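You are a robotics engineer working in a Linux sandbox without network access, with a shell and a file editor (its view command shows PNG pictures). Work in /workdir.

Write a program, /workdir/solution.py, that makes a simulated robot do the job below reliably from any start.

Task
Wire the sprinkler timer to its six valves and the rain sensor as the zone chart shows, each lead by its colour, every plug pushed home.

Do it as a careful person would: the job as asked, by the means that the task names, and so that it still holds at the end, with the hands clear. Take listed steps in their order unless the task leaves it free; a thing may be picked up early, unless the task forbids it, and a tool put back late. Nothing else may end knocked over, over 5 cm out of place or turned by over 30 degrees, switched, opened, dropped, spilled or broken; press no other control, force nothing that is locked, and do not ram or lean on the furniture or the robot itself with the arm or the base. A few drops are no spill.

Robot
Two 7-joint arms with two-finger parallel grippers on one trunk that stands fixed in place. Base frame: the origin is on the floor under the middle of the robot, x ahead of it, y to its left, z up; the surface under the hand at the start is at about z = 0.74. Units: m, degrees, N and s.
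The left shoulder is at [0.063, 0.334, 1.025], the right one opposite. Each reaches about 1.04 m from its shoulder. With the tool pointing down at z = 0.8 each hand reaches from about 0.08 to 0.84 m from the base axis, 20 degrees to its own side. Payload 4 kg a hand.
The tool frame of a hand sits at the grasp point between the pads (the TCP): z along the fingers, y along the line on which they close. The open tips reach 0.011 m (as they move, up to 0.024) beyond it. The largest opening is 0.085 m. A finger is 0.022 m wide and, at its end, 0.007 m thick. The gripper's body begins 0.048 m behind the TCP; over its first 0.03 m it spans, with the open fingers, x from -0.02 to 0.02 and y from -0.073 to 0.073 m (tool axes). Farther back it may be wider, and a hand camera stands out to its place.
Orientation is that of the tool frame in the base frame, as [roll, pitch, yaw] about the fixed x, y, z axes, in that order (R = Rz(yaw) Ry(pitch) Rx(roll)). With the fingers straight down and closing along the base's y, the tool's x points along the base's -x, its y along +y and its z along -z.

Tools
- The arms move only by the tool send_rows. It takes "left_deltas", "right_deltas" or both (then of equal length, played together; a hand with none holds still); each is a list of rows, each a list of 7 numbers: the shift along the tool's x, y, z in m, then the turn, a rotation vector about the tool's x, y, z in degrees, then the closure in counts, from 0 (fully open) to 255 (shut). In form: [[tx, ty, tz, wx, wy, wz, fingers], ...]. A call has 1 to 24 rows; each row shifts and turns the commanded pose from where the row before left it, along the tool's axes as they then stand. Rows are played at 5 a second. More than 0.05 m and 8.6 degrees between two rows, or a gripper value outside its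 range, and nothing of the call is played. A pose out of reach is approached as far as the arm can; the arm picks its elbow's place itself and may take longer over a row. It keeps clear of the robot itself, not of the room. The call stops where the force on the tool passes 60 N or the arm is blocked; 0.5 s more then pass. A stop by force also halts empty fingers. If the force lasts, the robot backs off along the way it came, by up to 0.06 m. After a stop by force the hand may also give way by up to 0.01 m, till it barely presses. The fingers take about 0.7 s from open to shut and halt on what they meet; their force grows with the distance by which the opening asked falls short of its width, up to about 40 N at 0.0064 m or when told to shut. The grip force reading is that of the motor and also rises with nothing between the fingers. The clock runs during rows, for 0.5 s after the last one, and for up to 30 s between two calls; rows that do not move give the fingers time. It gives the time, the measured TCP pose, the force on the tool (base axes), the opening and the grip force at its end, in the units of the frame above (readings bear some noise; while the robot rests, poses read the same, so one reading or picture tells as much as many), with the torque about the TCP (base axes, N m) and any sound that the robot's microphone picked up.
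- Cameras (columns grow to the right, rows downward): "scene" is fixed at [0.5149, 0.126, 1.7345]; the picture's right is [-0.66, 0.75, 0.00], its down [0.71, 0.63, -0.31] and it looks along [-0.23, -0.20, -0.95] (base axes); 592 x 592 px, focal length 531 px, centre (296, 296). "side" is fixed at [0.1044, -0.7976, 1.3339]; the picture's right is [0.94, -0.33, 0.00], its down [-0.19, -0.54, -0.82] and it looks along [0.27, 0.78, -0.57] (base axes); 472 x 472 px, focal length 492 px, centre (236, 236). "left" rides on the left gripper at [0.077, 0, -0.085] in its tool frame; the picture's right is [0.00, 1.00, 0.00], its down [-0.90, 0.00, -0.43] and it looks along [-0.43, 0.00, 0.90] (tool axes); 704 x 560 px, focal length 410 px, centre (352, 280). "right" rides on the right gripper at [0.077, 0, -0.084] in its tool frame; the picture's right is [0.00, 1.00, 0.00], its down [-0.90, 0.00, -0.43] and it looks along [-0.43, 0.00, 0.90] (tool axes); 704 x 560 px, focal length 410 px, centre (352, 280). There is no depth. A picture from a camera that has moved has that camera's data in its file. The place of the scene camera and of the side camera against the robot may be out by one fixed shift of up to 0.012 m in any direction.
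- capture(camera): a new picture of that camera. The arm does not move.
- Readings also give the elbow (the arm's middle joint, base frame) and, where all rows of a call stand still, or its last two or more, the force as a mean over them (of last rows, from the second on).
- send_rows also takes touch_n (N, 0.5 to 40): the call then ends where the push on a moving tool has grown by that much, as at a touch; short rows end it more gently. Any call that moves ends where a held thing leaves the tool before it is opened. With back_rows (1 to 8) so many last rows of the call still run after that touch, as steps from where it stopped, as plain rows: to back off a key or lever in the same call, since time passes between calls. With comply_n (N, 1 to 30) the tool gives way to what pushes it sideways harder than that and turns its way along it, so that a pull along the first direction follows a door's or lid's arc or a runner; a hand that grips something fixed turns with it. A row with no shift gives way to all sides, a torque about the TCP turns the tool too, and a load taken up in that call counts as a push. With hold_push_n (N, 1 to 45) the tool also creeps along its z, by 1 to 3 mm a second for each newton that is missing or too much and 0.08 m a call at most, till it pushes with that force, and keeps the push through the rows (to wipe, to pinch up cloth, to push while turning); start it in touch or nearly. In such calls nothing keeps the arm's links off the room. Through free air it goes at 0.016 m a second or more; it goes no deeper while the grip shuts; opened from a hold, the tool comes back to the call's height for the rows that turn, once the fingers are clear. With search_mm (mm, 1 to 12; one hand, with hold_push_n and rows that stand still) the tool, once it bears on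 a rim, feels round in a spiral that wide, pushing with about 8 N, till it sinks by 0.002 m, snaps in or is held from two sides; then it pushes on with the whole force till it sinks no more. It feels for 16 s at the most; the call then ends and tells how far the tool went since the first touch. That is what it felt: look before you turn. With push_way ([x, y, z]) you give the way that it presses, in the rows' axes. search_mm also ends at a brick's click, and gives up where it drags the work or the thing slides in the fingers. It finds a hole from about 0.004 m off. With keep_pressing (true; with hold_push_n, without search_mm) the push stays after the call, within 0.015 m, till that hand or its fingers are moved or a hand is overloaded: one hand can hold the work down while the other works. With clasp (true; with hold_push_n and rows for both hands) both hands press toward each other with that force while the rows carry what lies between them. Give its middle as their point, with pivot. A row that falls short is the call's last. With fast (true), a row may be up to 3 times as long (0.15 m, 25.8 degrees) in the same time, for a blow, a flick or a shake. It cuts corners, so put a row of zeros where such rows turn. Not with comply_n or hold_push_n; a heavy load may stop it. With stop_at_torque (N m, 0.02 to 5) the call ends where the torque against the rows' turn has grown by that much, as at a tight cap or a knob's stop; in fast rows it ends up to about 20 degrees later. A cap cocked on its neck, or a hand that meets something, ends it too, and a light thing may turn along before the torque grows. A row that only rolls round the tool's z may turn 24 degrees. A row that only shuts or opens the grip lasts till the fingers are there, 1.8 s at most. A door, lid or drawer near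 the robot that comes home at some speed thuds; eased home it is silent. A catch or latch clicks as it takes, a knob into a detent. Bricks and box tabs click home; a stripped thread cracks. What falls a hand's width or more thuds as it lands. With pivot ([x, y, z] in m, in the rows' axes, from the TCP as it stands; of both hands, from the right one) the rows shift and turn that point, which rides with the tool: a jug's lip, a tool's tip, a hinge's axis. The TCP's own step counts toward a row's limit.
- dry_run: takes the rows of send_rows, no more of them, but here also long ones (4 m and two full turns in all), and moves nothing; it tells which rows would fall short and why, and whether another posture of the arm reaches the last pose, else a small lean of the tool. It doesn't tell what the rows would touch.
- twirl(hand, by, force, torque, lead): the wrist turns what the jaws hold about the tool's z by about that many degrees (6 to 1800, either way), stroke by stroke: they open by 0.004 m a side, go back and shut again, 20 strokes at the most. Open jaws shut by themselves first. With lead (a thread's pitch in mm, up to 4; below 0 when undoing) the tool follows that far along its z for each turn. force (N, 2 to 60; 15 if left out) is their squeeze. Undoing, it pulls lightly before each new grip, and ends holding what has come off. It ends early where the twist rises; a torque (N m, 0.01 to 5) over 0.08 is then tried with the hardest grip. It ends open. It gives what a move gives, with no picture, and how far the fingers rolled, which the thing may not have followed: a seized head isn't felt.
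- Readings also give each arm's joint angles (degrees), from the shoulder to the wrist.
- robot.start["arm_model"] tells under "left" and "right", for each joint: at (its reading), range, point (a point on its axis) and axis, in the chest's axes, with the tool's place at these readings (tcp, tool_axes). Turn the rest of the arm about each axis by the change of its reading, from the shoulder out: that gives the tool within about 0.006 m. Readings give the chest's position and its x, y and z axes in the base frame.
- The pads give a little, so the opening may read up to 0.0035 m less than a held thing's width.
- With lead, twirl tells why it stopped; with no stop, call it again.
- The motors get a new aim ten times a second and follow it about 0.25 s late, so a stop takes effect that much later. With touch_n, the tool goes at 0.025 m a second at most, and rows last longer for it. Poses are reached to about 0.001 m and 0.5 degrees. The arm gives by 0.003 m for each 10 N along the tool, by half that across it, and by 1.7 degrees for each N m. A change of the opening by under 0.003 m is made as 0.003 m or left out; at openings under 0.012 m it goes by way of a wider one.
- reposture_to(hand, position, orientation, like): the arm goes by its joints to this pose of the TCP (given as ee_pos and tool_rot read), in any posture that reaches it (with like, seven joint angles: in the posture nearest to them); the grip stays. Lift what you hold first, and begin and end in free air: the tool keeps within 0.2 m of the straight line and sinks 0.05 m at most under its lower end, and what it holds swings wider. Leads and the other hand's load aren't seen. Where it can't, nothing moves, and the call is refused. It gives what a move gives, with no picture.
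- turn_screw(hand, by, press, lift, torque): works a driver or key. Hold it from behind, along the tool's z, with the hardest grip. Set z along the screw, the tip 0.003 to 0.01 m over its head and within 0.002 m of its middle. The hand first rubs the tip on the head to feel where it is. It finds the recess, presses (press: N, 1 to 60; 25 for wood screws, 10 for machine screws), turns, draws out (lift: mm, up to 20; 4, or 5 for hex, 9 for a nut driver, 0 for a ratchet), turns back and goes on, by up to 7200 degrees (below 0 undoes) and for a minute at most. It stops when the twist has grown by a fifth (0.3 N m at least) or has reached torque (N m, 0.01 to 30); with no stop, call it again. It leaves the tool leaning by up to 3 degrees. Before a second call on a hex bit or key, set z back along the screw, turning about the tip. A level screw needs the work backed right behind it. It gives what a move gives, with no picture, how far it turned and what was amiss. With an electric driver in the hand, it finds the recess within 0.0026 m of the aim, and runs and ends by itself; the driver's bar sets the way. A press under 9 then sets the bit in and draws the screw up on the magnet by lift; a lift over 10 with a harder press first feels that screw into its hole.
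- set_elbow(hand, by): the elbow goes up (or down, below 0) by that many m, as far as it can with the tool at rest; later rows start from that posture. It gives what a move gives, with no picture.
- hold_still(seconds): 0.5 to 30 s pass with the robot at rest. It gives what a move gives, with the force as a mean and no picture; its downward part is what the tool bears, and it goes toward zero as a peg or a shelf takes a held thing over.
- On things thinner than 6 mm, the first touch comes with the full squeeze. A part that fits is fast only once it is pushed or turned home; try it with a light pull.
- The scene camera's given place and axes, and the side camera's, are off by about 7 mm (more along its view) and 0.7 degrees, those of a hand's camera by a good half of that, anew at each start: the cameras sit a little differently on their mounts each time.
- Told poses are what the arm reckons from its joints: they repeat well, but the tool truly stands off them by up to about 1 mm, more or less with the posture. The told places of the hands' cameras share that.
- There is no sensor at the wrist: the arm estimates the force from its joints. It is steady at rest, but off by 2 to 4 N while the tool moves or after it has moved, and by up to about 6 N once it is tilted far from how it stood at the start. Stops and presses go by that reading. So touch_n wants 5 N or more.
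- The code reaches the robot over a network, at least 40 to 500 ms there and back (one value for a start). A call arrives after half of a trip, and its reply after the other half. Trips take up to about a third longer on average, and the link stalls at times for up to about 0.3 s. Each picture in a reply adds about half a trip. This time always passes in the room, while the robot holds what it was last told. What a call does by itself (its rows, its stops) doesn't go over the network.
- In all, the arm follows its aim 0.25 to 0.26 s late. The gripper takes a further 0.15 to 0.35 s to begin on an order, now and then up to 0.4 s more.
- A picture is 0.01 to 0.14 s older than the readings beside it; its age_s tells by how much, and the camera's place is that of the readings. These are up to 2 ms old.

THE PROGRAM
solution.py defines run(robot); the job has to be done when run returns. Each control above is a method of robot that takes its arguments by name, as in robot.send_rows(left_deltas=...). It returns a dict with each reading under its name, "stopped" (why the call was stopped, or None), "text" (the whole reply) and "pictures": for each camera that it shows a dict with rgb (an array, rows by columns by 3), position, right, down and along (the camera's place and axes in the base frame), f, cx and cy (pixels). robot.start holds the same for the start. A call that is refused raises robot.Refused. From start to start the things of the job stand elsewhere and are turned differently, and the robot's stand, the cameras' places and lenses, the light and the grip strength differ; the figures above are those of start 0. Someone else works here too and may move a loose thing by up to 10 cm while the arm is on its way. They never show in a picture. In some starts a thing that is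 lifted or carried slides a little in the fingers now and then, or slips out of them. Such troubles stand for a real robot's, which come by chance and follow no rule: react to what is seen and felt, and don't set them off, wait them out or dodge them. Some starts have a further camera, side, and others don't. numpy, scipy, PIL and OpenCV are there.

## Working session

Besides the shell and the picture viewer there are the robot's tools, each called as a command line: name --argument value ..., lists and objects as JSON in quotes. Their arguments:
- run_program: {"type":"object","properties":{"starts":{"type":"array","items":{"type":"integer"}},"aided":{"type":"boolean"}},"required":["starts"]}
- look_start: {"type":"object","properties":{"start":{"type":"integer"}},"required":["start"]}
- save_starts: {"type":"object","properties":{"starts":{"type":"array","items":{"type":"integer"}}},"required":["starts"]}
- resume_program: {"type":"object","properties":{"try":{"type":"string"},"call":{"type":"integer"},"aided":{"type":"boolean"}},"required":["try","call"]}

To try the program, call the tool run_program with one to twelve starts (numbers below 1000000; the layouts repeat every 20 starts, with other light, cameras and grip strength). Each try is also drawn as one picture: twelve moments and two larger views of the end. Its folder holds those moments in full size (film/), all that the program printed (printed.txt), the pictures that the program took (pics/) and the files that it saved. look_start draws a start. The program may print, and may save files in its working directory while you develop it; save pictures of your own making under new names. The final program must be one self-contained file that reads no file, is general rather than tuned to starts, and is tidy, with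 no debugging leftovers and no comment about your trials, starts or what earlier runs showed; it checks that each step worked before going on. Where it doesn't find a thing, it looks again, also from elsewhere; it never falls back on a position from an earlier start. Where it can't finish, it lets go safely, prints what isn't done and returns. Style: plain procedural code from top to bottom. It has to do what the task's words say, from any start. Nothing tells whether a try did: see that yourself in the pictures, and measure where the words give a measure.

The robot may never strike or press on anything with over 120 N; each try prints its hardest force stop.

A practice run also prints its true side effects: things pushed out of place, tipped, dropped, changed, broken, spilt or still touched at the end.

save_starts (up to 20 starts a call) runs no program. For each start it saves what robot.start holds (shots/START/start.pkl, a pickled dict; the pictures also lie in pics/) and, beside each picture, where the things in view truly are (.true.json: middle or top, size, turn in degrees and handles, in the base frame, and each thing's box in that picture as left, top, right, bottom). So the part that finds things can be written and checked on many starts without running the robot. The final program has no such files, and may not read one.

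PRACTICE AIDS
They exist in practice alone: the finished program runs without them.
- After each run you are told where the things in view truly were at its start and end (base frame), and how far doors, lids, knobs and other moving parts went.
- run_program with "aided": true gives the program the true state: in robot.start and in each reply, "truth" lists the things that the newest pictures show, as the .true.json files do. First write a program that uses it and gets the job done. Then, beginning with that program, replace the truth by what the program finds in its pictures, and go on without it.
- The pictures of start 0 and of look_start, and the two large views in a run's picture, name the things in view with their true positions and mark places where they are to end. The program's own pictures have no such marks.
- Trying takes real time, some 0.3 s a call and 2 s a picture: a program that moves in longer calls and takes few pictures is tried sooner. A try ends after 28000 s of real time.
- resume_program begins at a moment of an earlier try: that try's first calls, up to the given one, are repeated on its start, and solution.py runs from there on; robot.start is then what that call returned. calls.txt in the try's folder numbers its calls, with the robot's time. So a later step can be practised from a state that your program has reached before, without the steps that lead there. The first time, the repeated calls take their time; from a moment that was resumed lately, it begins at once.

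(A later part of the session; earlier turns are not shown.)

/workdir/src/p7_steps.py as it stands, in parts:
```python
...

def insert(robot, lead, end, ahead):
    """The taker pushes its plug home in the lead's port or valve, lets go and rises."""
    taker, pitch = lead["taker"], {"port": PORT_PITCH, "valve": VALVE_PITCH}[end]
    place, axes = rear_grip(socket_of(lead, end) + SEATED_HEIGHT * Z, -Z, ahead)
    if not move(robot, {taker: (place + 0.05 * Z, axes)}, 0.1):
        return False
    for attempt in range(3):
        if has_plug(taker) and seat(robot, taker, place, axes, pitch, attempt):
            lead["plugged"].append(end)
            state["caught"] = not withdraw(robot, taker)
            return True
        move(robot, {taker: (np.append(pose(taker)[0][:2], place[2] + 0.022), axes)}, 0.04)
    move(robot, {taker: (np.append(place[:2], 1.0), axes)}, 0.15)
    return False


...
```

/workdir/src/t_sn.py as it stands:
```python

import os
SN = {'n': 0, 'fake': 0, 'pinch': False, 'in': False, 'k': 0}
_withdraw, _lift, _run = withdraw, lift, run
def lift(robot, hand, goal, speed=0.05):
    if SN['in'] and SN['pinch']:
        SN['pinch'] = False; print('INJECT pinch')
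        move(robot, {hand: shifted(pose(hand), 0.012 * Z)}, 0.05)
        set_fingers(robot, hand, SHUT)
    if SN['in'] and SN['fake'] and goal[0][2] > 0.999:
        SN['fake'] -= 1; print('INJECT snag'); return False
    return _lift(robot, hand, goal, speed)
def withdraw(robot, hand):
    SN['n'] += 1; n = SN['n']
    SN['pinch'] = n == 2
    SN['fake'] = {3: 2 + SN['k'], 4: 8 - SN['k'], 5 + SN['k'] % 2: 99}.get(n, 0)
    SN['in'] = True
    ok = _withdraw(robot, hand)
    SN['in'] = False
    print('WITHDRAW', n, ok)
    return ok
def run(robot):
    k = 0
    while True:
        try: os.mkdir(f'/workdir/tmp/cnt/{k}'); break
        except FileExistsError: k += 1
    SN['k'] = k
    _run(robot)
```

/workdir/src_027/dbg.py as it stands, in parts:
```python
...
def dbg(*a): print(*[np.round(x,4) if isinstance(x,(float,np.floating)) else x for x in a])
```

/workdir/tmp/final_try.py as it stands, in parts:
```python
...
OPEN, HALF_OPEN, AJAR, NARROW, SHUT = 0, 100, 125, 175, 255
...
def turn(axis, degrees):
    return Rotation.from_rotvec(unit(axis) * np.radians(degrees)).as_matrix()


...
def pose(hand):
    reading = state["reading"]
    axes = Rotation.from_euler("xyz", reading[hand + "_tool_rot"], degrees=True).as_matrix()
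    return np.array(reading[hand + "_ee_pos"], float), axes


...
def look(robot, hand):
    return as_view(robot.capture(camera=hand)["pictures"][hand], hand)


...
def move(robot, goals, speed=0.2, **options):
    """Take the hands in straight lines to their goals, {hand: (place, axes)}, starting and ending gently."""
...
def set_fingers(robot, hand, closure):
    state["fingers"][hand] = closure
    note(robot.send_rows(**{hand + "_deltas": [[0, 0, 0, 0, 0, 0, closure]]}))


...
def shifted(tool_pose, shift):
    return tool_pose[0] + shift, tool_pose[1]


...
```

```bash
cd /workdir; for d in runs/031_start*; do echo "== $d"; grep -E "^(==== LEAD|SNAG|FREED|WITHDRAW|INJECT|Not done|FAILED)" $d/printed.txt | awk '/^SNAG/{printf "s"; next} /^INJECT snag/{printf "i"; next} /^Not done: the lead/{n++; next} {printf " | %s", $0} END{print " | notdone", n}' | cut -c1-600; done; echo; grep -A22 "INJECT pinch" runs/031_start0/printed.txt | grep -v "^ *T \[" | cut -c1-300; grep -hE "stopped|touch" runs/031_start*/printed.txt | cut -c1-300 | head -30
```

```text
== runs/031_start0
 | ==== LEAD purple | WITHDRAW 1 True | INJECT pinchs | FREED | WITHDRAW 2 True | ==== LEAD greenisisisssisisisis | FREED | WITHDRAW 3 Trueisisis | FREED | WITHDRAW 4 True | ==== LEAD orange | WITHDRAW 5 Trueisisisssisisisisisisssisisisi | WITHDRAW 6 False | Not done: a hand is caught in a lead and stays where it is, so as not to drag the board. | notdone 8
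== runs/031_start10
 | ==== LEAD purple | WITHDRAW 1 True | INJECT pinch | WITHDRAW 2 True | ==== LEAD greenisisis | FREED | WITHDRAW 3 Trueisisissisisisis | FREED | WITHDRAW 4 True | ==== LEAD orange | WITHDRAW 5 Trueisisissisisisisisisisssisisisi | WITHDRAW 6 False | Not done: a hand is caught in a lead and stays where it is, so as not to drag the board. | notdone 8
== runs/031_start12
 | ==== LEAD purple | WITHDRAW 1 True | INJECT pinch | WITHDRAW 2 True | ==== LEAD greenisisisisis | FREED | WITHDRAW 3 Trueisisisisis | FREED | WITHDRAW 4 True | ==== LEAD orange | WITHDRAW 5 Trueisisisisisisisisisisisssisisisi | WITHDRAW 6 False | Not done: a hand is caught in a lead and stays where it is, so as not to drag the board. | notdone 8
== runs/031_start16
 | ==== LEAD purple | WITHDRAW 1 True | INJECT pinchs | FREED | WITHDRAW 2 True | ==== LEAD greenisisisissisis | FREED | WITHDRAW 3 Trueisisisiss | FREED | WITHDRAW 4 True | ==== LEAD orangeisissssissisisisisssisisisi | WITHDRAW 5 False | Not done: a hand is caught in a lead and stays where it is, so as not to drag the board. | notdone 9
== runs/031_start2
 | ==== LEAD purple | WITHDRAW 1 True | INJECT pinchs | FREED | WITHDRAW 2 True | ==== LEAD greenisisisiss | FREED | WITHDRAW 3 Trueisisisisisis | FREED | WITHDRAW 4 True | ==== LEAD orangeisissississisisisisssisisisi | WITHDRAW 5 False | Not done: a hand is caught in a lead and stays where it is, so as not to drag the board. | notdone 9
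== runs/031_start7
 | ==== LEAD purple | WITHDRAW 1 True | INJECT pinchs | FREED | WITHDRAW 2 True | ==== LEAD greenisis | FREED | WITHDRAW 3 Trueisisisissisisisis | FREED | WITHDRAW 4 True | ==== LEAD orangeisisissisisisisisisisssisisisi | WITHDRAW 5 False | Not done: a hand is caught in a lead and stays where it is, so as not to drag the board. | notdone 9

INJECT pinch
  #155 341.6 send l [0.364, -0.1824, 0.888] [-180, 0, 0] F [1.0, 1.7, -3.0] w 0.0269 q [50, 48, -19, 65, 15, 70, -69] 
  #156 343.2 send l [0.3644, -0.1823, 0.8878] [-180, 0, 0] F [0.6, 1.0, -1.7] w 0.0028 q [50, 48, -19, 65, 15, 70, -69] 
  #157 344.9 send l [0.3644, -0.1813, 0.8899] [-180, 0, 0] F [1.0, 1.7, -8.7] w 0.0028 q [50, 48, -19, 65, 15, 70, -69] ["stopped in row 4 (left hand): the force on the tool changed by as much as was asked; the commanded pose now lies on the row's line, as far a"]
  #158 346.0 send l [0.3645, -0.1831, 0.8886] [-180, 0, 0] F [-0.1, 2.8, -3.9] w 0.0028 q [50, 48, -19, 64, 15, 70, -69] 
  #159 capture left
SNAG 100 [-1. -0. -0.] 0 
  #160 348.5 send l [0.3646, -0.1832, 0.8887] [-180, 0, 0] F [-0.4, 1.9, -1.6] w 0.0513 q [50, 48, -19, 64, 15, 70, -69] 
  #161 351.1 send l [0.3298, -0.1816, 0.8765] [-180, 0, 0] F [1.1, 1.7, 0.4] w 0.0513 q [53, 47, -19, 70, 15, 66, -73] 
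  #162 355.1 send l [0.3298, -0.1823, 0.9468] [-180, 0, 0] F [1.3, 1.0, -0.9] w 0.0513 q [53, 43, -19, 64, 14, 76, -71] 
  #163 358.7 send l [0.3643, -0.1809, 0.9992] [-180, 0, 0] F [0.0, 1.8, -2.7] w 0.0513 q [51, 44, -19, 52, 13, 86, -66] 
FREED
WITHDRAW 2 True
==== LEAD green
-- pick
  #164 360.1 send l [0.3639, -0.182, 1.0303] [-180, 0, 0] F [0.3, 1.1, -1.3] w 0.0513 q [52, 44, -19, 47, 13, 92, -66] 
  #165 364.7 repo l [0.4196, 0.3604, 1.0798] [-180, 0, 0] F [1.2, 0.9, 0.3] w 0.0513 q [-5, 7, 0, 93, 0, 80, 5] 
  #166 367.8 repo r [0.417, -0.3936, 0.9999] [180, 0, -90] F [0.6, -0.7, 1.5] w 0.0265 q [-13, 11, -3, 104, 1, 66, -80] 
  #167 368.8 send r [0.417, -0.3936, 0.9998] [180, 0, -90] F [0.4, -0.8, 1.5] w 0.0265 q [-13, 11, -3, 104, 1, 66, -80] 
  #168 capture right
PLUGS [(np.float64(0.9564738893940192), array([ 0.4076, -0.3275,  0.7555]), array([-0.0523,  0.9986,  0.    ])), (np.float64(0.917978589914583), array([ 0.4426, -0.3265,  0.7555]), array([-0.0523,  0.9986,  0.    ]))]
  #157 344.9 send l [0.3644, -0.1813, 0.8899] [-180, 0, 0] F [1.0, 1.7, -8.7] w 0.0028 q [50, 48, -19, 65, 15, 70, -69] ["stopped in row 4 (left hand): the force on the tool changed by as much as was asked; the commanded pose now lies on the row's line, as far a"]
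  #248 544.1 send l [0.4614, 0.0471, 0.8471] [180, 0, 15] F [0.2, 0.9, 0.7] w 0.052 q [22, 39, -20, 94, 16, 50, -64] ["stopped in row 4 (left hand): the force on the tool changed by as much as was asked; the commanded pose now lies on the row's line, as far a"]
  #253 551.6 send l [0.4769, -0.0058, 0.8431] [-180, 0, 15] F [-1.1, 4.3, 1.9] w 0.0524 q [28, 44, -19, 84, 16, 56, -66] ["stopped in row 7 (left hand): the force on the tool changed by as much as was asked; the commanded pose now lies on the row's line, as far a"]
  #458 953.1 send l [0.3591, -0.1043, 0.8739] [-180, 1, 0] F [1.4, -2.4, -3.4] w 0.052 q [45, 40, -17, 83, 12, 59, -64] ["stopped in row 7 (left hand): the force on the tool changed by as much as was asked; the commanded pose now lies on the row's line, as far a"]
  #463 960.4 send l [0.3608, -0.1597, 0.8735] [-179, 1, 0] F [0.8, 5.4, 0.3] w 0.052 q [50, 47, -16, 70, 12, 66, -67] ["stopped in row 7 (left hand): the force on the tool changed by as much as was asked; the commanded pose now lies on the row's line, as far a"]
  #498 1036.6 send l [0.3589, -0.1176, 0.8763] [-180, 1, 0] F [1.0, -1.9, 0.0] w 0.0255 q [47, 42, -16, 80, 11, 61, -65] ["stopped in row 6 (left hand): the force on the tool changed by as much as was asked; the commanded pose now lies on the row's line, as far a"]
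  #503 1042.8 send l [0.3605, -0.1438, 0.8725] [-178, 1, 0] F [0.1, 3.2, 0.2] w 0.0253 q [50, 45, -15, 73, 12, 65, -66] ["stopped in row 5 (left hand): the force on the tool changed by as much as was asked; the commanded pose now lies on the row's line, as far a"]
  #158 317.2 send l [0.4919, 0.1578, 0.8281] [-180, 0, 0] F [1.3, -1.2, 3.1] w 0.0028 q [11, 37, -16, 100, 15, 44, -35] ["stopped in row 14 (left hand): the force on the tool changed by as much as was asked; the commanded pose now lies on the row's line, as far "]
  #294 552.9 send l [0.3853, 0.0534, 0.8936] [180, 0, 1] F [0.8, -0.7, -0.3] w 0.0512 q [27, 28, -19, 103, 11, 51, -51] ['stopped in row 4 (left hand): the held thing left the tool; the commanded pose is now the measured one']
  #444 818.8 send l [0.3868, -0.0829, 0.9098] [180, 0, 0] F [2.3, -0.4, -0.9] w 0.0507 q [44, 37, -13, 81, 9, 62, -59] ['stopped in row 5 (left hand): the held thing left the tool; the commanded pose is now the measured one']
  #484 893.9 send l [0.3857, -0.1002, 0.8757] [179, 0, 0] F [1.3, -5.6, -2.0] w 0.0277 q [46, 40, -12, 82, 8, 58, -59] ["stopped in row 7 (left hand): the force on the tool changed by as much as was asked; the commanded pose now lies on the row's line, as far a"]
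  #489 898.8 send l [0.3882, -0.1368, 0.8758] [-179, 0, 0] F [1.8, 4.3, 1.1] w 0.028 q [50, 45, -10, 72, 9, 64, -61] ["stopped in row 6 (left hand): the force on the tool changed by as much as was asked; the commanded pose now lies on the row's line, as far a"]
  #157 336.1 send l [0.4469, 0.2474, 0.8251] [180, 0, 0] F [-0.9, -0.9, 5.1] w 0.0025 q [6, 31, -8, 114, 7, 36, -18] ["stopped in row 14 (left hand): the force on the tool changed by as much as was asked; the commanded pose now lies on the row's line, as far "]
  #479 949.9 send l [0.3427, -0.0183, 0.8735] [-180, 1, 4] F [1.3, -3.5, 0.6] w 0.0273 q [40, 32, -15, 100, 10, 50, -64] ["stopped in row 5 (left hand): the force on the tool changed by as much as was asked; the commanded pose now lies on the row's line, as far a"]
  #484 955.4 send l [0.346, -0.0471, 0.8708] [-179, 0, 5] F [1.3, 3.0, 2.4] w 0.0273 q [44, 35, -14, 94, 10, 54, -66] ["stopped in row 6 (left hand): the force on the tool changed by as much as was asked; the commanded pose now lies on the row's line, as far a"]
  #155 316.8 send l [0.4056, -0.013, 0.886] [-180, 0, -4] F [-1.5, -0.8, -6.1] w 0.0023 q [34, 34, -17, 92, 12, 55, -51] ["stopped in row 3 (left hand): the force on the tool changed by as much as was asked; the commanded pose now lies on the row's line, as far a"]
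  #248 504.2 send l [0.5321, 0.1517, 0.8475] [-179, 0, 15] F [-0.7, 1.3, 1.1] w 0.0519 q [16, 39, -8, 89, 7, 53, -42] ["stopped in row 4 (left hand): the force on the tool changed by as much as was asked; the commanded pose now lies on the row's line, as far a"]
  #322 628.8 send l [0.4152, 0.1398, 0.8711] [-178, 1, -3] F [0.2, 1.9, 1.9] w 0.0519 q [16, 28, -18, 108, 13, 48, -38] ["stopped in row 7 (left hand): the force on the tool changed by as much as was asked; the commanded pose now lies on the row's line, as far a"]
  #432 817.6 send l [0.5289, 0.1448, 0.8435] [-180, 0, 15] F [-3.7, -1.9, 0.1] w 0.0519 q [19, 39, -4, 90, 4, 51, -40] ["stopped in row 4 (left hand): the force on the tool changed by as much as was asked; the commanded pose now lies on the row's line, as far a"]
  #438 824.6 send l [0.5126, 0.173, 0.8474] [180, 0, 15] F [0.3, -2.0, 0.2] w 0.0519 q [16, 36, -5, 96, 3, 48, -36] ["stopped in row 3 (left hand): the force on the tool changed by as much as was asked; the commanded pose now lies on the row's line, as far a"]
  #443 830.5 send l [0.5201, 0.1503, 0.8427] [-178, 0, 17] F [-1.4, 2.0, 2.1] w 0.0523 q [20, 38, -3, 92, 4, 51, -42] ["stopped in row 4 (left hand): the force on the tool changed by as much as was asked; the commanded pose now lies on the row's line, as far a"]
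  #453 846.4 send l [0.5216, 0.1448, 0.8432] [180, 1, 4] F [-3.2, -2.4, 0.7] w 0.0515 q [18, 39, -5, 92, 4, 51, -29] ["stopped in row 4 (left hand): the force on the tool changed by as much as was asked; the commanded pose now lies on the row's line, as far a"]
  #478 894.0 send l [0.5179, 0.1576, 0.8446] [180, 0, 15] F [-0.8, -2.3, 0.2] w 0.0269 q [19, 37, -2, 95, 1, 48, -37] ["stopped in row 5 (left hand): the force on the tool changed by as much as was asked; the commanded pose now lies on the row's line, as far a"]
  #483 899.5 send l [0.5254, 0.1311, 0.8449] [-180, 0, 16] F [-1.6, 1.6, 0.5] w 0.0273 q [22, 39, -1, 90, 1, 51, -40] ["stopped in row 5 (left hand): the force on the tool changed by as much as was asked; the commanded pose now lies on the row's line, as far a"]
  #158 303.4 send l [0.3263, -0.2262, 0.8936] [180, 0, -4] F [-0.3, 0.7, -2.4] w 0.002 q [54, 52, -24, 58, 20, 74, -71] ["stopped in row 4 (left hand): the force on the tool changed by as much as was asked; the commanded pose now lies on the row's line, as far a"]
  #252 480.1 send l [0.4561, -0.0615, 0.8444] [-180, 0, 15] F [-2.1, 4.6, 1.7] w 0.0525 q [33, 47, -22, 78, 19, 59, -74] ["stopped in row 7 (left hand): the force on the tool changed by as much as was asked; the commanded pose now lies on the row's line, as far a"]
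  #404 748.7 send l [0.4525, -0.0682, 0.8431] [-180, 0, 15] F [-4.9, -0.8, 1.5] w 0.0521 q [33, 48, -23, 77, 19, 60, -74] ["stopped in row 5 (left hand): the force on the tool changed by as much as was asked; the commanded pose now lies on the row's line, as far a"]
  #415 764.3 send l [0.453, -0.0971, 0.8461] [-179, 0, 15] F [-0.2, 2.1, 1.1] w 0.0521 q [37, 50, -22, 71, 19, 63, -75] ["stopped in row 4 (left hand): the force on the tool changed by as much as was asked; the commanded pose now lies on the row's line, as far a"]
  #425 778.6 send l [0.4447, -0.069, 0.8434] [-180, 0, 8] F [0.3, -0.2, -1.0] w 0.0515 q [33, 47, -23, 78, 19, 59, -68] ["stopped in row 4 (left hand): the force on the tool changed by as much as was asked; the commanded pose now lies on the row's line, as far a"]
  #450 824.0 send l [0.4403, -0.0556, 0.8467] [179, 0, 14] F [0.5, -1.8, 2.4] w 0.0267 q [33, 44, -22, 83, 18, 56, -73] ["stopped in row 6 (left hand): the force on the tool changed by as much as was asked; the commanded pose now lies on the row's line, as far a"]
```

```bash
cd /workdir && for s in 10 12; do grep -A9 "INJECT pinch" runs/031_start$s/printed.txt | grep -v "^ *T \[" | cut -c1-150; done; echo; awk '/^SNAG/{w=$0} /^WITHDRAW/{print} /stopped/{print "   ", w, substr($0,1,100)} /heard/{if (w) print "  H", substr($0,1,20), substr($0,length($0)-20)} /T \[/{if (w && $0!=last) {last=$0}}' runs/031_start7/printed.txt | cut -c1-190
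```

```text
INJECT pinch
  #153 294.2 send l [0.3861, -0.1629, 0.8851] [180, 0, 0] F [1.2, -2.4, -1.2] w 0.0269 q [47, 47, -19, 67, 15, 68, -66] 
  #154 295.6 send l [0.3861, -0.1629, 0.8852] [180, 0, 0] F [1.3, -2.5, -1.1] w 0.0028 q [47, 47, -19, 67, 15, 68, -66] 
  #155 300.9 send l [0.3852, -0.1636, 1.0002] [180, 0, 0] F [0.6, -1.1, -1.5] w 0.0028 q [48, 43, -19, 54, 13, 85, -64] ['heard: pop']
WITHDRAW 2 True
  #156 304.5 repo r [0.4198, -0.3595, 1.0805] [-180, 0, 0] F [-1.1, -0.8, -0.1] w 0.0263 q [-7, 7, -2, 92, 0, 81, 5] 
  #157 309.1 send l [0.4903, 0.1565, 0.999] [180, 0, 0] F [0.7, -3.6, -4.0] w 0.0028 q [9, 25, -20, 85, 8, 71, -29] 
  #158 317.2 send l [0.4919, 0.1578, 0.8281] [-180, 0, 0] F [1.3, -1.2, 3.1] w 0.0028 q [11, 37, -16, 100, 15, 44, -35] ["stopped in row 14 (left hand
  #159 319.0 send l [0.4918, 0.1578, 0.8276] [-180, 0, 0] F [1.8, -1.7, -1.4] w 0.0269 q [11, 38, -16, 100, 15, 44, -35] 
  #160 320.5 send l [0.4902, 0.1583, 0.8869] [-180, 0, 0] F [1.4, 0.1, -0.9] w 0.0269 q [10, 32, -18, 97, 12, 53, -32] 
INJECT pinch
  #152 312.3 send l [0.3489, -0.0765, 0.8835] [-180, 0, 5] F [0.6, 0.2, -0.1] w 0.0267 q [45, 36, -15, 89, 10, 57, -68] 
  #153 313.8 send l [0.349, -0.0766, 0.8836] [180, 0, 5] F [0.7, 0.1, 0.0] w 0.0025 q [45, 36, -15, 89, 10, 57, -68] 
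  #154 319.4 send l [0.3483, -0.0776, 0.9999] [-180, 0, 5] F [0.3, -0.8, 0.0] w 0.0025 q [45, 29, -16, 78, 8, 75, -66] ['heard: pop']
WITHDRAW 2 True
  #155 323.1 repo r [0.4201, -0.3601, 1.0795] [180, 0, 0] F [-1.1, -0.4, 0.2] w 0.0264 q [-4, 7, 0, 93, 0, 80, 5] 
  #156 327.8 send l [0.4464, 0.2459, 0.9999] [-180, 0, 0] F [0.4, -3.7, -2.2] w 0.0025 q [5, 15, -9, 98, 2, 67, -14] 
  #157 336.1 send l [0.4469, 0.2474, 0.8251] [180, 0, 0] F [-0.9, -0.9, 5.1] w 0.0025 q [6, 31, -8, 114, 7, 36, -18] ["stopped in row 14 (left hand): 
  #158 338.3 send l [0.4465, 0.2471, 0.8258] [180, 0, 0] F [1.2, -0.1, -0.2] w 0.0264 q [6, 30, -8, 114, 7, 36, -18] 
  #159 340.2 send l [0.4467, 0.2482, 0.8836] [180, 0, 0] F [0.3, -1.7, -0.3] w 0.0264 q [5, 24, -9, 110, 5, 46, -17] 

WITHDRAW 1 True
       #156 297.9 send l [0.3874, -0.1306, 0.8929] [180, 0, 6] F [0.1, -0.9, 6.2] w 0.0024 q [45, 43, -18
WITHDRAW 2 True
  H   #227 439.7 send l   -57] ['heard: snap']
WITHDRAW 3 True
  H   #276 510.2 send l   -60] ['heard: snap']
    SNAG 100 [0. 1. 0.] 0    #299 548.2 send l [0.3713, 0.02, 0.8735] [-178, 1, 6] F [1.5, 2.0, -1.3] w 0.052 q [34, 32, -17, 1
WITHDRAW 4 True
  H   #392 728.5 send l   -58] ['heard: snap']
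    SNAG 100 [-0. -1. -0.] 0    #410 757.1 send l [0.4688, 0.0704, 0.8457] [178, 0, 15] F [-0.6, -5.1, -1.9] w 0.0524 q [23, 37, -
    SNAG 175 [-0. -1. -0.] 0    #450 831.8 send l [0.4734, 0.0576, 0.8444] [179, 0, 15] F [0.6, -1.8, -0.2] w 0.0271 q [26, 38, -1
    SNAG 175 [0. 1. 0.] 0    #455 836.7 send l [0.4815, 0.0306, 0.8445] [-179, 0, 15] F [0.2, 1.2, 2.5] w 0.0271 q [30, 41, -10
WITHDRAW 5 False
  H   #479 880.2 send r   -67] ['heard: thud']
```

```bash
cd /workdir && grep -l "heard: pop" runs/*/printed.txt; python - <<'E'
p='src/p7_steps.py'; s=open(p).read()
old=s[s.index('def withdraw(robot'):s.index('def insert(robot')]
new='''def lift_along(robot, hand, goals):
    """Lift a hand through these poses; at a pull it goes all the way back by the way it came."""
    start = pose(hand)
    if not goals or lift(robot, hand, goals[0]) and lift_along(robot, hand, goals[1:]):
        return True
    move(robot, {hand: start}, 0.05)
    return False


def withdraw(robot, hand):
    """Let go of a seated plug and rise; if a lead has caught on the hand, come down and try other ways out."""
    set_fingers(robot, hand, NARROW)
    move(robot, {hand: shifted(pose(hand), 0.02 * Z)}, 0.06)
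    place, axes = pose(hand)
    top = np.append(place[:2], 1.0), axes
    if lift(robot, hand, top):
        return True
    set_fingers(robot, hand, AJAR)
    for across, twist in ((0, 0), (-0.03, 0), (0.03, 0), (0, -45), (0, 45)):
        for ahead in (-0.035, 0.035):
            dbg("SNAG", across, twist, ahead, look(robot, hand) and "")
            beside = place + ahead * axes[:, 0]
            above = beside + across * axes[:, 1] + 0.07 * Z
            if lift_along(robot, hand, [(beside, axes), (above, turn(Z, twist) @ axes), top]):
                dbg("FREED")
                return True
    return False


'''
s=s.replace(old,new); open(p,'w').write(s)
p='src/t_sn.py'; s=open(p).read()
s=s.replace("SN['pinch'] = n == 2","SN['pinch'] = False").replace("{3: 2 + SN['k'], 4: 8 - SN['k'], 5 + SN['k'] % 2: 99}","{2: 1 + SN['k'] % 2, 3: 2 + SN['k'], 4: 9 - SN['k'], 5 + SN['k'] % 2: 99}")
open(p,'w').write(s)
E
python final.py tmp/final_try.py; rm -rf tmp/cnt; mkdir tmp/cnt; ./mk.sh src/t_sn.py
```

```text
runs/008_start0/printed.txt
runs/012_start0/printed.txt
runs/012_start11/printed.txt
runs/012_start16/printed.txt
runs/014_start38/printed.txt
runs/031_start10/printed.txt
runs/031_start12/printed.txt
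runs/031_start7/printed.txt
1125 lines
```

run_program --starts '[0,2,7,10,12,16]' --aided true

```text
start 0: the program ran to its end; ended at 1066 s after 509 calls; force stops 0; side effects: sz orange lead is still touched; sz purple lead is still touched; picture: runs/032_start0/film.png
truly, at the start (base frame, m): orange lead middle [0.365, -0.431, 0.752]; orange plug middle [0.342, -0.331, 0.755], turned -159.0 degrees; orange plug middle [0.378, -0.33, 0.755], turned -51.0 degrees; yellow lead middle [0.319, 0.238, 0.752]; yellow plug middle [0.301, 0.138, 0.755], turned -106.0 degrees; yellow plug middle [0.337, 0.138, 0.755], turned -66.0 degrees; red lead middle [0.387, 0.239, 0.752]; red plug middle [0.369, 0.138, 0.755], turned -49.0 degrees; red plug middle [0.405, 0.138, 0.755], turned -82.0 degrees; white lead middle [0.454, 0.239, 0.752]; white plug middle [0.437, 0.138, 0.755], turned -72.0 degrees; white plug middle [0.473, 0.139, 0.755], turned -30.0 degrees; green lead middle [0.433, -0.427, 0.752]; green plug middle [0.41, -0.328, 0.755], turned -74.0 degrees; green plug middle [0.446, -0.326, 0.755], turned 5.0 degrees; blue lead middle [0.523, 0.239, 0.752]
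truly, at the end (base frame, m): orange lead middle [0.388, -0.057, 0.895]; orange plug middle [0.471, -0.02, 0.802], turned 106.0 degrees; orange plug middle [0.363, -0.138, 0.831], turned 91.0 degrees; yellow lead middle [0.319, 0.238, 0.752]; yellow plug middle [0.301, 0.138, 0.755], turned -106.0 degrees; yellow plug middle [0.337, 0.138, 0.755], turned -66.0 degrees; red lead middle [0.387, 0.239, 0.752]; red plug middle [0.369, 0.138, 0.755], turned -49.0 degrees; red plug middle [0.405, 0.138, 0.755], turned -82.0 degrees; white lead middle [0.454, 0.239, 0.752]; white plug middle [0.437, 0.138, 0.755], turned -72.0 degrees; white plug middle [0.473, 0.139, 0.755], turned -30.0 degrees; green lead middle [0.412, 0.009, 0.904]; green plug middle [0.471, 0.016, 0.802], turned 104.0 degrees; green plug middle [0.363, -0.002, 0.831], turned 89.0 degrees; blue lead middle [0.523, 0.239, 0.752]

start 2: the program ran to its end; ended at 868 s after 471 calls; force stops 0; side effects: sz orange lead is still touched; picture: runs/032_start2/film.png
truly, at the start (base frame, m): orange lead middle [0.304, -0.488, 0.752]; orange plug middle [0.282, -0.389, 0.755], turned -159.0 degrees; orange plug middle [0.318, -0.387, 0.755], turned -52.0 degrees; yellow lead middle [0.263, 0.189, 0.752]; yellow plug middle [0.252, 0.088, 0.755], turned -102.0 degrees; yellow plug middle [0.288, 0.09, 0.755], turned -62.0 degrees; red lead middle [0.331, 0.194, 0.752]; red plug middle [0.32, 0.092, 0.755], turned -46.0 degrees; red plug middle [0.356, 0.095, 0.755], turned -79.0 degrees; white lead middle [0.399, 0.199, 0.752]; white plug middle [0.388, 0.097, 0.755], turned -68.0 degrees; white plug middle [0.423, 0.099, 0.755], turned -26.0 degrees; green lead middle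 [0.372, -0.485, 0.752]; green plug middle [0.35, -0.386, 0.755], turned -74.0 degrees; green plug middle [0.386, -0.384, 0.755], turned 4.0 degrees; blue lead middle [0.467, 0.203, 0.752]
truly, at the end (base frame, m): orange lead middle [0.398, -0.116, 0.822]; orange plug middle [0.314, -0.111, 0.775], turned 1.0 degrees; orange plug middle [0.445, -0.071, 0.803], turned 105.0 degrees; yellow lead middle [0.263, 0.189, 0.752]; yellow plug middle [0.252, 0.088, 0.755], turned -102.0 degrees; yellow plug middle [0.288, 0.09, 0.755], turned -62.0 degrees; red lead middle [0.331, 0.194, 0.752]; red plug middle [0.32, 0.092, 0.755], turned -46.0 degrees; red plug middle [0.356, 0.095, 0.755], turned -79.0 degrees; white lead middle [0.399, 0.199, 0.752]; white plug middle [0.388, 0.097, 0.755], turned -68.0 degrees; white plug middle [0.423, 0.099, 0.755], turned -26.0 degrees; green lead middle [0.397, -0.012, 0.907]; green plug middle [0.447, -0.035, 0.803], turned 100.0 degrees; green plug middle [0.339, -0.046, 0.83], turned 86.0 degrees; blue lead middle [0.467, 0.203, 0.752]

start 7: the program ran to its end; ended at 868 s after 463 calls; force stops 0; side effects: none; picture: runs/032_start7/film.png
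truly, at the start (base frame, m): orange lead middle [0.352, -0.378, 0.752]; orange plug middle [0.334, -0.277, 0.755], turned -162.0 degrees; orange plug middle [0.37, -0.277, 0.755], turned -54.0 degrees; yellow lead middle [0.318, 0.297, 0.752]; yellow plug middle [0.3, 0.197, 0.755], turned -106.0 degrees; yellow plug middle [0.336, 0.197, 0.755], turned -66.0 degrees; red lead middle [0.386, 0.298, 0.752]; red plug middle [0.368, 0.197, 0.755], turned -49.0 degrees; red plug middle [0.404, 0.197, 0.755], turned -82.0 degrees; white lead middle [0.454, 0.298, 0.752]; white plug middle [0.436, 0.197, 0.755], turned -72.0 degrees; white plug middle [0.472, 0.197, 0.755], turned -30.0 degrees; green lead middle [0.42, -0.377, 0.752]; green plug middle [0.402, -0.277, 0.755], turned -77.0 degrees; green plug middle [0.438, -0.277, 0.755], turned 2.0 degrees; blue lead middle [0.522, 0.298, 0.752]
truly, at the end (base frame, m): orange lead middle [0.4, 0.007, 0.849]; orange plug middle [0.478, 0.044, 0.802], turned 105.0 degrees; orange plug middle [0.436, 0.0, 0.769], turned 145.0 degrees; yellow lead middle [0.318, 0.297, 0.752]; yellow plug middle [0.3, 0.197, 0.755], turned -106.0 degrees; yellow plug middle [0.336, 0.197, 0.755], turned -66.0 degrees; red lead middle [0.386, 0.298, 0.752]; red plug middle [0.368, 0.197, 0.755], turned -49.0 degrees; red plug middle [0.404, 0.197, 0.755], turned -82.0 degrees; white lead middle [0.454, 0.298, 0.752]; white plug middle [0.436, 0.197, 0.755], turned -72.0 degrees; white plug middle [0.472, 0.197, 0.755], turned -30.0 degrees; green lead middle [0.411, 0.108, 0.889]; green plug middle [0.474, 0.08, 0.802], turned 104.0 degrees; green plug middle [0.368, 0.049, 0.83], turned 97.0 degrees; blue lead middle [0.522, 0.298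, 0.752]

start 10: the program ran to its end; ended at 851 s after 458 calls; force stops 0; side effects: none; picture: runs/032_start10/film.png
truly, at the start (base frame, m): orange lead middle [0.322, -0.404, 0.752]; orange plug middle [0.317, -0.302, 0.755], turned -169.0 degrees; orange plug middle [0.353, -0.306, 0.755], turned -62.0 degrees; yellow lead middle [0.301, 0.25, 0.752]; yellow plug middle [0.281, 0.15, 0.755], turned -106.0 degrees; yellow plug middle [0.317, 0.149, 0.755], turned -71.0 degrees; red lead middle [0.369, 0.249, 0.752]; red plug middle [0.349, 0.149, 0.755], turned -50.0 degrees; red plug middle [0.385, 0.149, 0.755], turned -83.0 degrees; white lead middle [0.437, 0.249, 0.752]; white plug middle [0.417, 0.148, 0.755], turned -73.0 degrees; white plug middle [0.453, 0.148, 0.755], turned -31.0 degrees; green lead middle [0.389, -0.413, 0.752]; green plug middle [0.385, -0.311, 0.755], turned -85.0 degrees; green plug middle [0.421, -0.316, 0.755], turned -6.0 degrees; blue lead middle [0.505, 0.247, 0.752]
truly, at the end (base frame, m): orange lead middle [0.412, -0.045, 0.862]; orange plug middle [0.492, -0.001, 0.802], turned 105.0 degrees; orange plug middle [0.416, -0.05, 0.788], turned 162.0 degrees; yellow lead middle [0.301, 0.25, 0.752]; yellow plug middle [0.281, 0.15, 0.755], turned -106.0 degrees; yellow plug middle [0.317, 0.149, 0.755], turned -71.0 degrees; red lead middle [0.369, 0.249, 0.752]; red plug middle [0.349, 0.149, 0.755], turned -50.0 degrees; red plug middle [0.385, 0.149, 0.755], turned -83.0 degrees; white lead middle [0.437, 0.249, 0.752]; white plug middle [0.417, 0.148, 0.755], turned -73.0 degrees; white plug middle [0.453, 0.148, 0.755], turned -31.0 degrees; green lead middle [0.416, 0.04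, 0.893]; green plug middle [0.492, 0.035, 0.803], turned 103.0 degrees; green plug middle [0.384, 0.017, 0.83], turned 91.0 degrees; blue lead middle [0.505, 0.247, 0.752]

start 12: the program ran to its end; ended at 970 s after 500 calls; force stops 0; side effects: sz orange lead is still touched; picture: runs/032_start12/film.png
truly, at the start (base frame, m): orange lead middle [0.363, -0.329, 0.752]; orange plug middle [0.344, -0.228, 0.755], turned -161.0 degrees; orange plug middle [0.38, -0.228, 0.755], turned -54.0 degrees; yellow lead middle [0.312, 0.357, 0.752]; yellow plug middle [0.293, 0.257, 0.755], turned -107.0 degrees; yellow plug middle [0.329, 0.257, 0.755], turned -67.0 degrees; red lead middle [0.38, 0.357, 0.752]; red plug middle [0.361, 0.256, 0.755], turned -50.0 degrees; red plug middle [0.397, 0.256, 0.755], turned -83.0 degrees; white lead middle [0.448, 0.356, 0.752]; white plug middle [0.429, 0.256, 0.755], turned -73.0 degrees; white plug middle [0.465, 0.255, 0.755], turned -31.0 degrees; green lead middle [0.431, -0.327, 0.752]; green plug middle [0.412, -0.227, 0.755], turned -76.0 degrees; green plug middle [0.448, -0.227, 0.755], turned 3.0 degrees; blue lead middle [0.516, 0.355, 0.752]
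truly, at the end (base frame, m): orange lead middle [0.362, 0.05, 0.858]; orange plug middle [0.443, 0.092, 0.803], turned 104.0 degrees; orange plug middle [0.342, -0.032, 0.83], turned 94.0 degrees; yellow lead middle [0.312, 0.357, 0.752]; yellow plug middle [0.293, 0.257, 0.755], turned -107.0 degrees; yellow plug middle [0.329, 0.257, 0.755], turned -67.0 degrees; red lead middle [0.38, 0.357, 0.752]; red plug middle [0.361, 0.256, 0.755], turned -50.0 degrees; red plug middle [0.397, 0.256, 0.755], turned -83.0 degrees; white lead middle [0.448, 0.356, 0.752]; white plug middle [0.429, 0.256, 0.755], turned -73.0 degrees; white plug middle [0.465, 0.255, 0.755], turned -31.0 degrees; green lead middle [0.385, 0.144, 0.905]; green plug middle [0.441, 0.128, 0.802], turned 103.0 degrees; green plug middle [0.334, 0.103, 0.83], turned 94.0 degrees; blue lead middle [0.516, 0.355, 0.752]

start 16: the program ran to its end; ended at 976 s after 501 calls; force stops 0; side effects: sz orange lead is still touched; sz purple lead is still touched; picture: runs/032_start16/film.png
truly, at the start (base frame, m): orange lead middle [0.363, -0.272, 0.752]; orange plug middle [0.334, -0.174, 0.755], turned -155.0 degrees; orange plug middle [0.369, -0.17, 0.755], turned -48.0 degrees; yellow lead middle [0.318, 0.397, 0.752]; yellow plug middle [0.3, 0.297, 0.755], turned -106.0 degrees; yellow plug middle [0.336, 0.297, 0.755], turned -66.0 degrees; red lead middle [0.386, 0.398, 0.752]; red plug middle [0.368, 0.297, 0.755], turned -49.0 degrees; red plug middle [0.404, 0.297, 0.755], turned -82.0 degrees; white lead middle [0.454, 0.398, 0.752]; white plug middle [0.436, 0.297, 0.755], turned -72.0 degrees; white plug middle [0.472, 0.297, 0.755], turned -30.0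 degrees; green lead middle [0.43, -0.264, 0.752]; green plug middle [0.401, -0.166, 0.755], turned -70.0 degrees; green plug middle [0.437, -0.162, 0.755], turned 8.0 degrees; blue lead middle [0.522, 0.398, 0.752]
truly, at the end (base frame, m): orange lead middle [0.436, 0.11, 0.859]; orange plug middle [0.522, 0.142, 0.802], turned 105.0 degrees; orange plug middle [0.407, 0.031, 0.83], turned 87.0 degrees; yellow lead middle [0.318, 0.397, 0.752]; yellow plug middle [0.3, 0.297, 0.755], turned -106.0 degrees; yellow plug middle [0.336, 0.297, 0.755], turned -66.0 degrees; red lead middle [0.386, 0.398, 0.752]; red plug middle [0.368, 0.297, 0.755], turned -49.0 degrees; red plug middle [0.404, 0.297, 0.755], turned -82.0 degrees; white lead middle [0.454, 0.398, 0.752]; white plug middle [0.436, 0.297, 0.755], turned -72.0 degrees; white plug middle [0.472, 0.297, 0.755], turned -30.0 degrees; green lead middle [0.464, 0.192, 0.9]; green plug middle [0.525, 0.178, 0.803], turned 104.0 degrees; green plug middle [0.416, 0.166, 0.83], turned 86.0 degrees; blue lead middle [0.522, 0.398, 0.752]
```

```bash
cd /workdir; for d in runs/032_start*; do echo "== $d pops $(grep -c 'heard: pop' $d/printed.txt) stops $(grep -c stopped $d/printed.txt)"; grep -E "^(SNAG|FREED|WITHDRAW|INJECT|Not done|FAILED)" $d/printed.txt | awk '/^SNAG/{printf "s"; next} /^INJECT snag/{printf "i"; next} /^Not done: the lead/{n++; next} {printf " | %s", substr($0,1,30)} END{print " | notdone", n}' | cut -c1-400; done; python final.py && cp solution.py keep/final_033.py && rm -rf src_033 && cp -r src src_033 && diff keep/final_027.py solution.py
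```

```text
== runs/032_start0 pops 0 stops 2
 | WITHDRAW 1 Trueisis | FREED | WITHDRAW 2 Trueisisisisis | FREED | WITHDRAW 3 Trueisisisisisis | FREED | WITHDRAW 4 True | WITHDRAW 5 Trueisisisisisisississi | WITHDRAW 6 False | Not done: a hand is caught in  | notdone 8
== runs/032_start10 pops 0 stops 0
 | WITHDRAW 1 Trueis | FREED | WITHDRAW 2 Trueisis | FREED | WITHDRAW 3 Trueisisisisisisisisis | FREED | WITHDRAW 4 Trueisisisisisisisisisisi | WITHDRAW 5 False | Not done: a hand is caught in  | notdone 9
== runs/032_start12 pops 0 stops 3
 | WITHDRAW 1 Trueisis | FREED | WITHDRAW 2 Trueisisis | FREED | WITHDRAW 3 Trueisisisisisisisis | FREED | WITHDRAW 4 True | WITHDRAW 5 Trueisisisisissississi | WITHDRAW 6 False | Not done: a hand is caught in  | notdone 8
== runs/032_start16 pops 0 stops 2
 | WITHDRAW 1 Trueisis | FREED | WITHDRAW 2 Trueisisisisisisis | FREED | WITHDRAW 3 Trueisisisis | FREED | WITHDRAW 4 True | WITHDRAW 5 Trueisisisisisisississi | WITHDRAW 6 False | Not done: a hand is caught in  | notdone 8
== runs/032_start2 pops 0 stops 1
 | WITHDRAW 1 Trueis | FREED | WITHDRAW 2 Trueisisisis | FREED | WITHDRAW 3 Trueisisisisisisis | FREED | WITHDRAW 4 Trueisisisisisisisisisisi | WITHDRAW 5 False | Not done: a hand is caught in  | notdone 9
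== runs/032_start7 pops 0 stops 0
 | WITHDRAW 1 Trueis | FREED | WITHDRAW 2 Trueisisisisisis | FREED | WITHDRAW 3 Trueisisisisis | FREED | WITHDRAW 4 Trueisisisisisisisisisisi | WITHDRAW 5 False | Not done: a hand is caught in  | notdone 9
1125 lines
805a806,832
> def lift_along(robot, hand, goals):
>     """Lift a hand through these poses; at a pull it goes all the way back by the way it came."""
>     start = pose(hand)
>     if not goals or lift(robot, hand, goals[0]) and lift_along(robot, hand, goals[1:]):
>         return True
>     move(robot, {hand: start}, 0.05)
>     return False
> 
> 
> def withdraw(robot, hand):
>     """Let go of a seated plug and rise; if a lead has caught on the hand, come down and try other ways out."""
>     set_fingers(robot, hand, NARROW)
>     move(robot, {hand: shifted(pose(hand), 0.02 * Z)}, 0.06)
>     place, axes = pose(hand)
>     top = np.append(place[:2], 1.0), axes
>     if lift(robot, hand, top):
>         return True
>     set_fingers(robot, hand, AJAR)
>     for across, twist in ((0, 0), (-0.03, 0), (0.03, 0), (0, -45), (0, 45)):
>         for ahead in (-0.035, 0.035):
>             beside = place + ahead * axes[:, 0]
>             above = beside + across * axes[:, 1] + 0.07 * Z
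>             if lift_along(robot, hand, [(beside, axes), (above, turn(Z, twist) @ axes), top]):
>                 return True
>     return False
> 
> 
815,817c842,843
<             set_fingers(robot, taker, NARROW)
<             move(robot, {taker: shifted(pose(taker), 0.04 * Z)}, 0.06)
<             break
---
>             state["caught"] = not withdraw(robot, taker)
>             return True
820c846
<     return end in lead["plugged"]
---
>     return False
1057a1084,1085
>         if state["caught"]:
>             return
1075c1103
<     state.update(start=robot.start, reading=robot.start, fingers={hand: OPEN for hand in HANDS})
---
>     state.update(start=robot.start, reading=robot.start, fingers={hand: OPEN for hand in HANDS}, caught=False)
1079,1081c1107,1111
<     if chart:
<         leads = state["leads"] = plan_leads(robot, chart)
<         for lead in leads:
---
>     if not chart:
>         print("Not done: the timer and its zone chart could not be made out, so no lead is wired.")
>     leads = state["leads"] = plan_leads(robot, chart) if chart else []
>     for lead in leads:
>         if not state["caught"]:
1083,1086c1113,1116
<         inspect(robot, leads)
<         for lead in leads:
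<             for end in sorted({"port", "valve"} - set(lead["plugged"])):
<                 print(f"Not done: the lead for port {lead['port'] + 1} is not plugged in at its {end}.")
---
>     if state["caught"]:
>         print("Not done: a hand is caught in a lead and stays where it is, so as not to drag the board.")
>         for hand in HANDS:
>             set_fingers(robot, hand, NARROW)
1088,1090c1118,1124
<         print("Not done: the timer and its zone chart could not be made out, so no lead is wired.")
<     for hand in HANDS:
<         park(robot, hand)
---
>         if leads:
>             inspect(robot, leads)
>         for hand in HANDS:
>             park(robot, hand)
>     for lead in leads:
>         for end in sorted({"port", "valve"} - set(lead["plugged"])):
>             print(f"Not done: the lead for port {lead['port'] + 1} is not plugged in at its {end}.")
```

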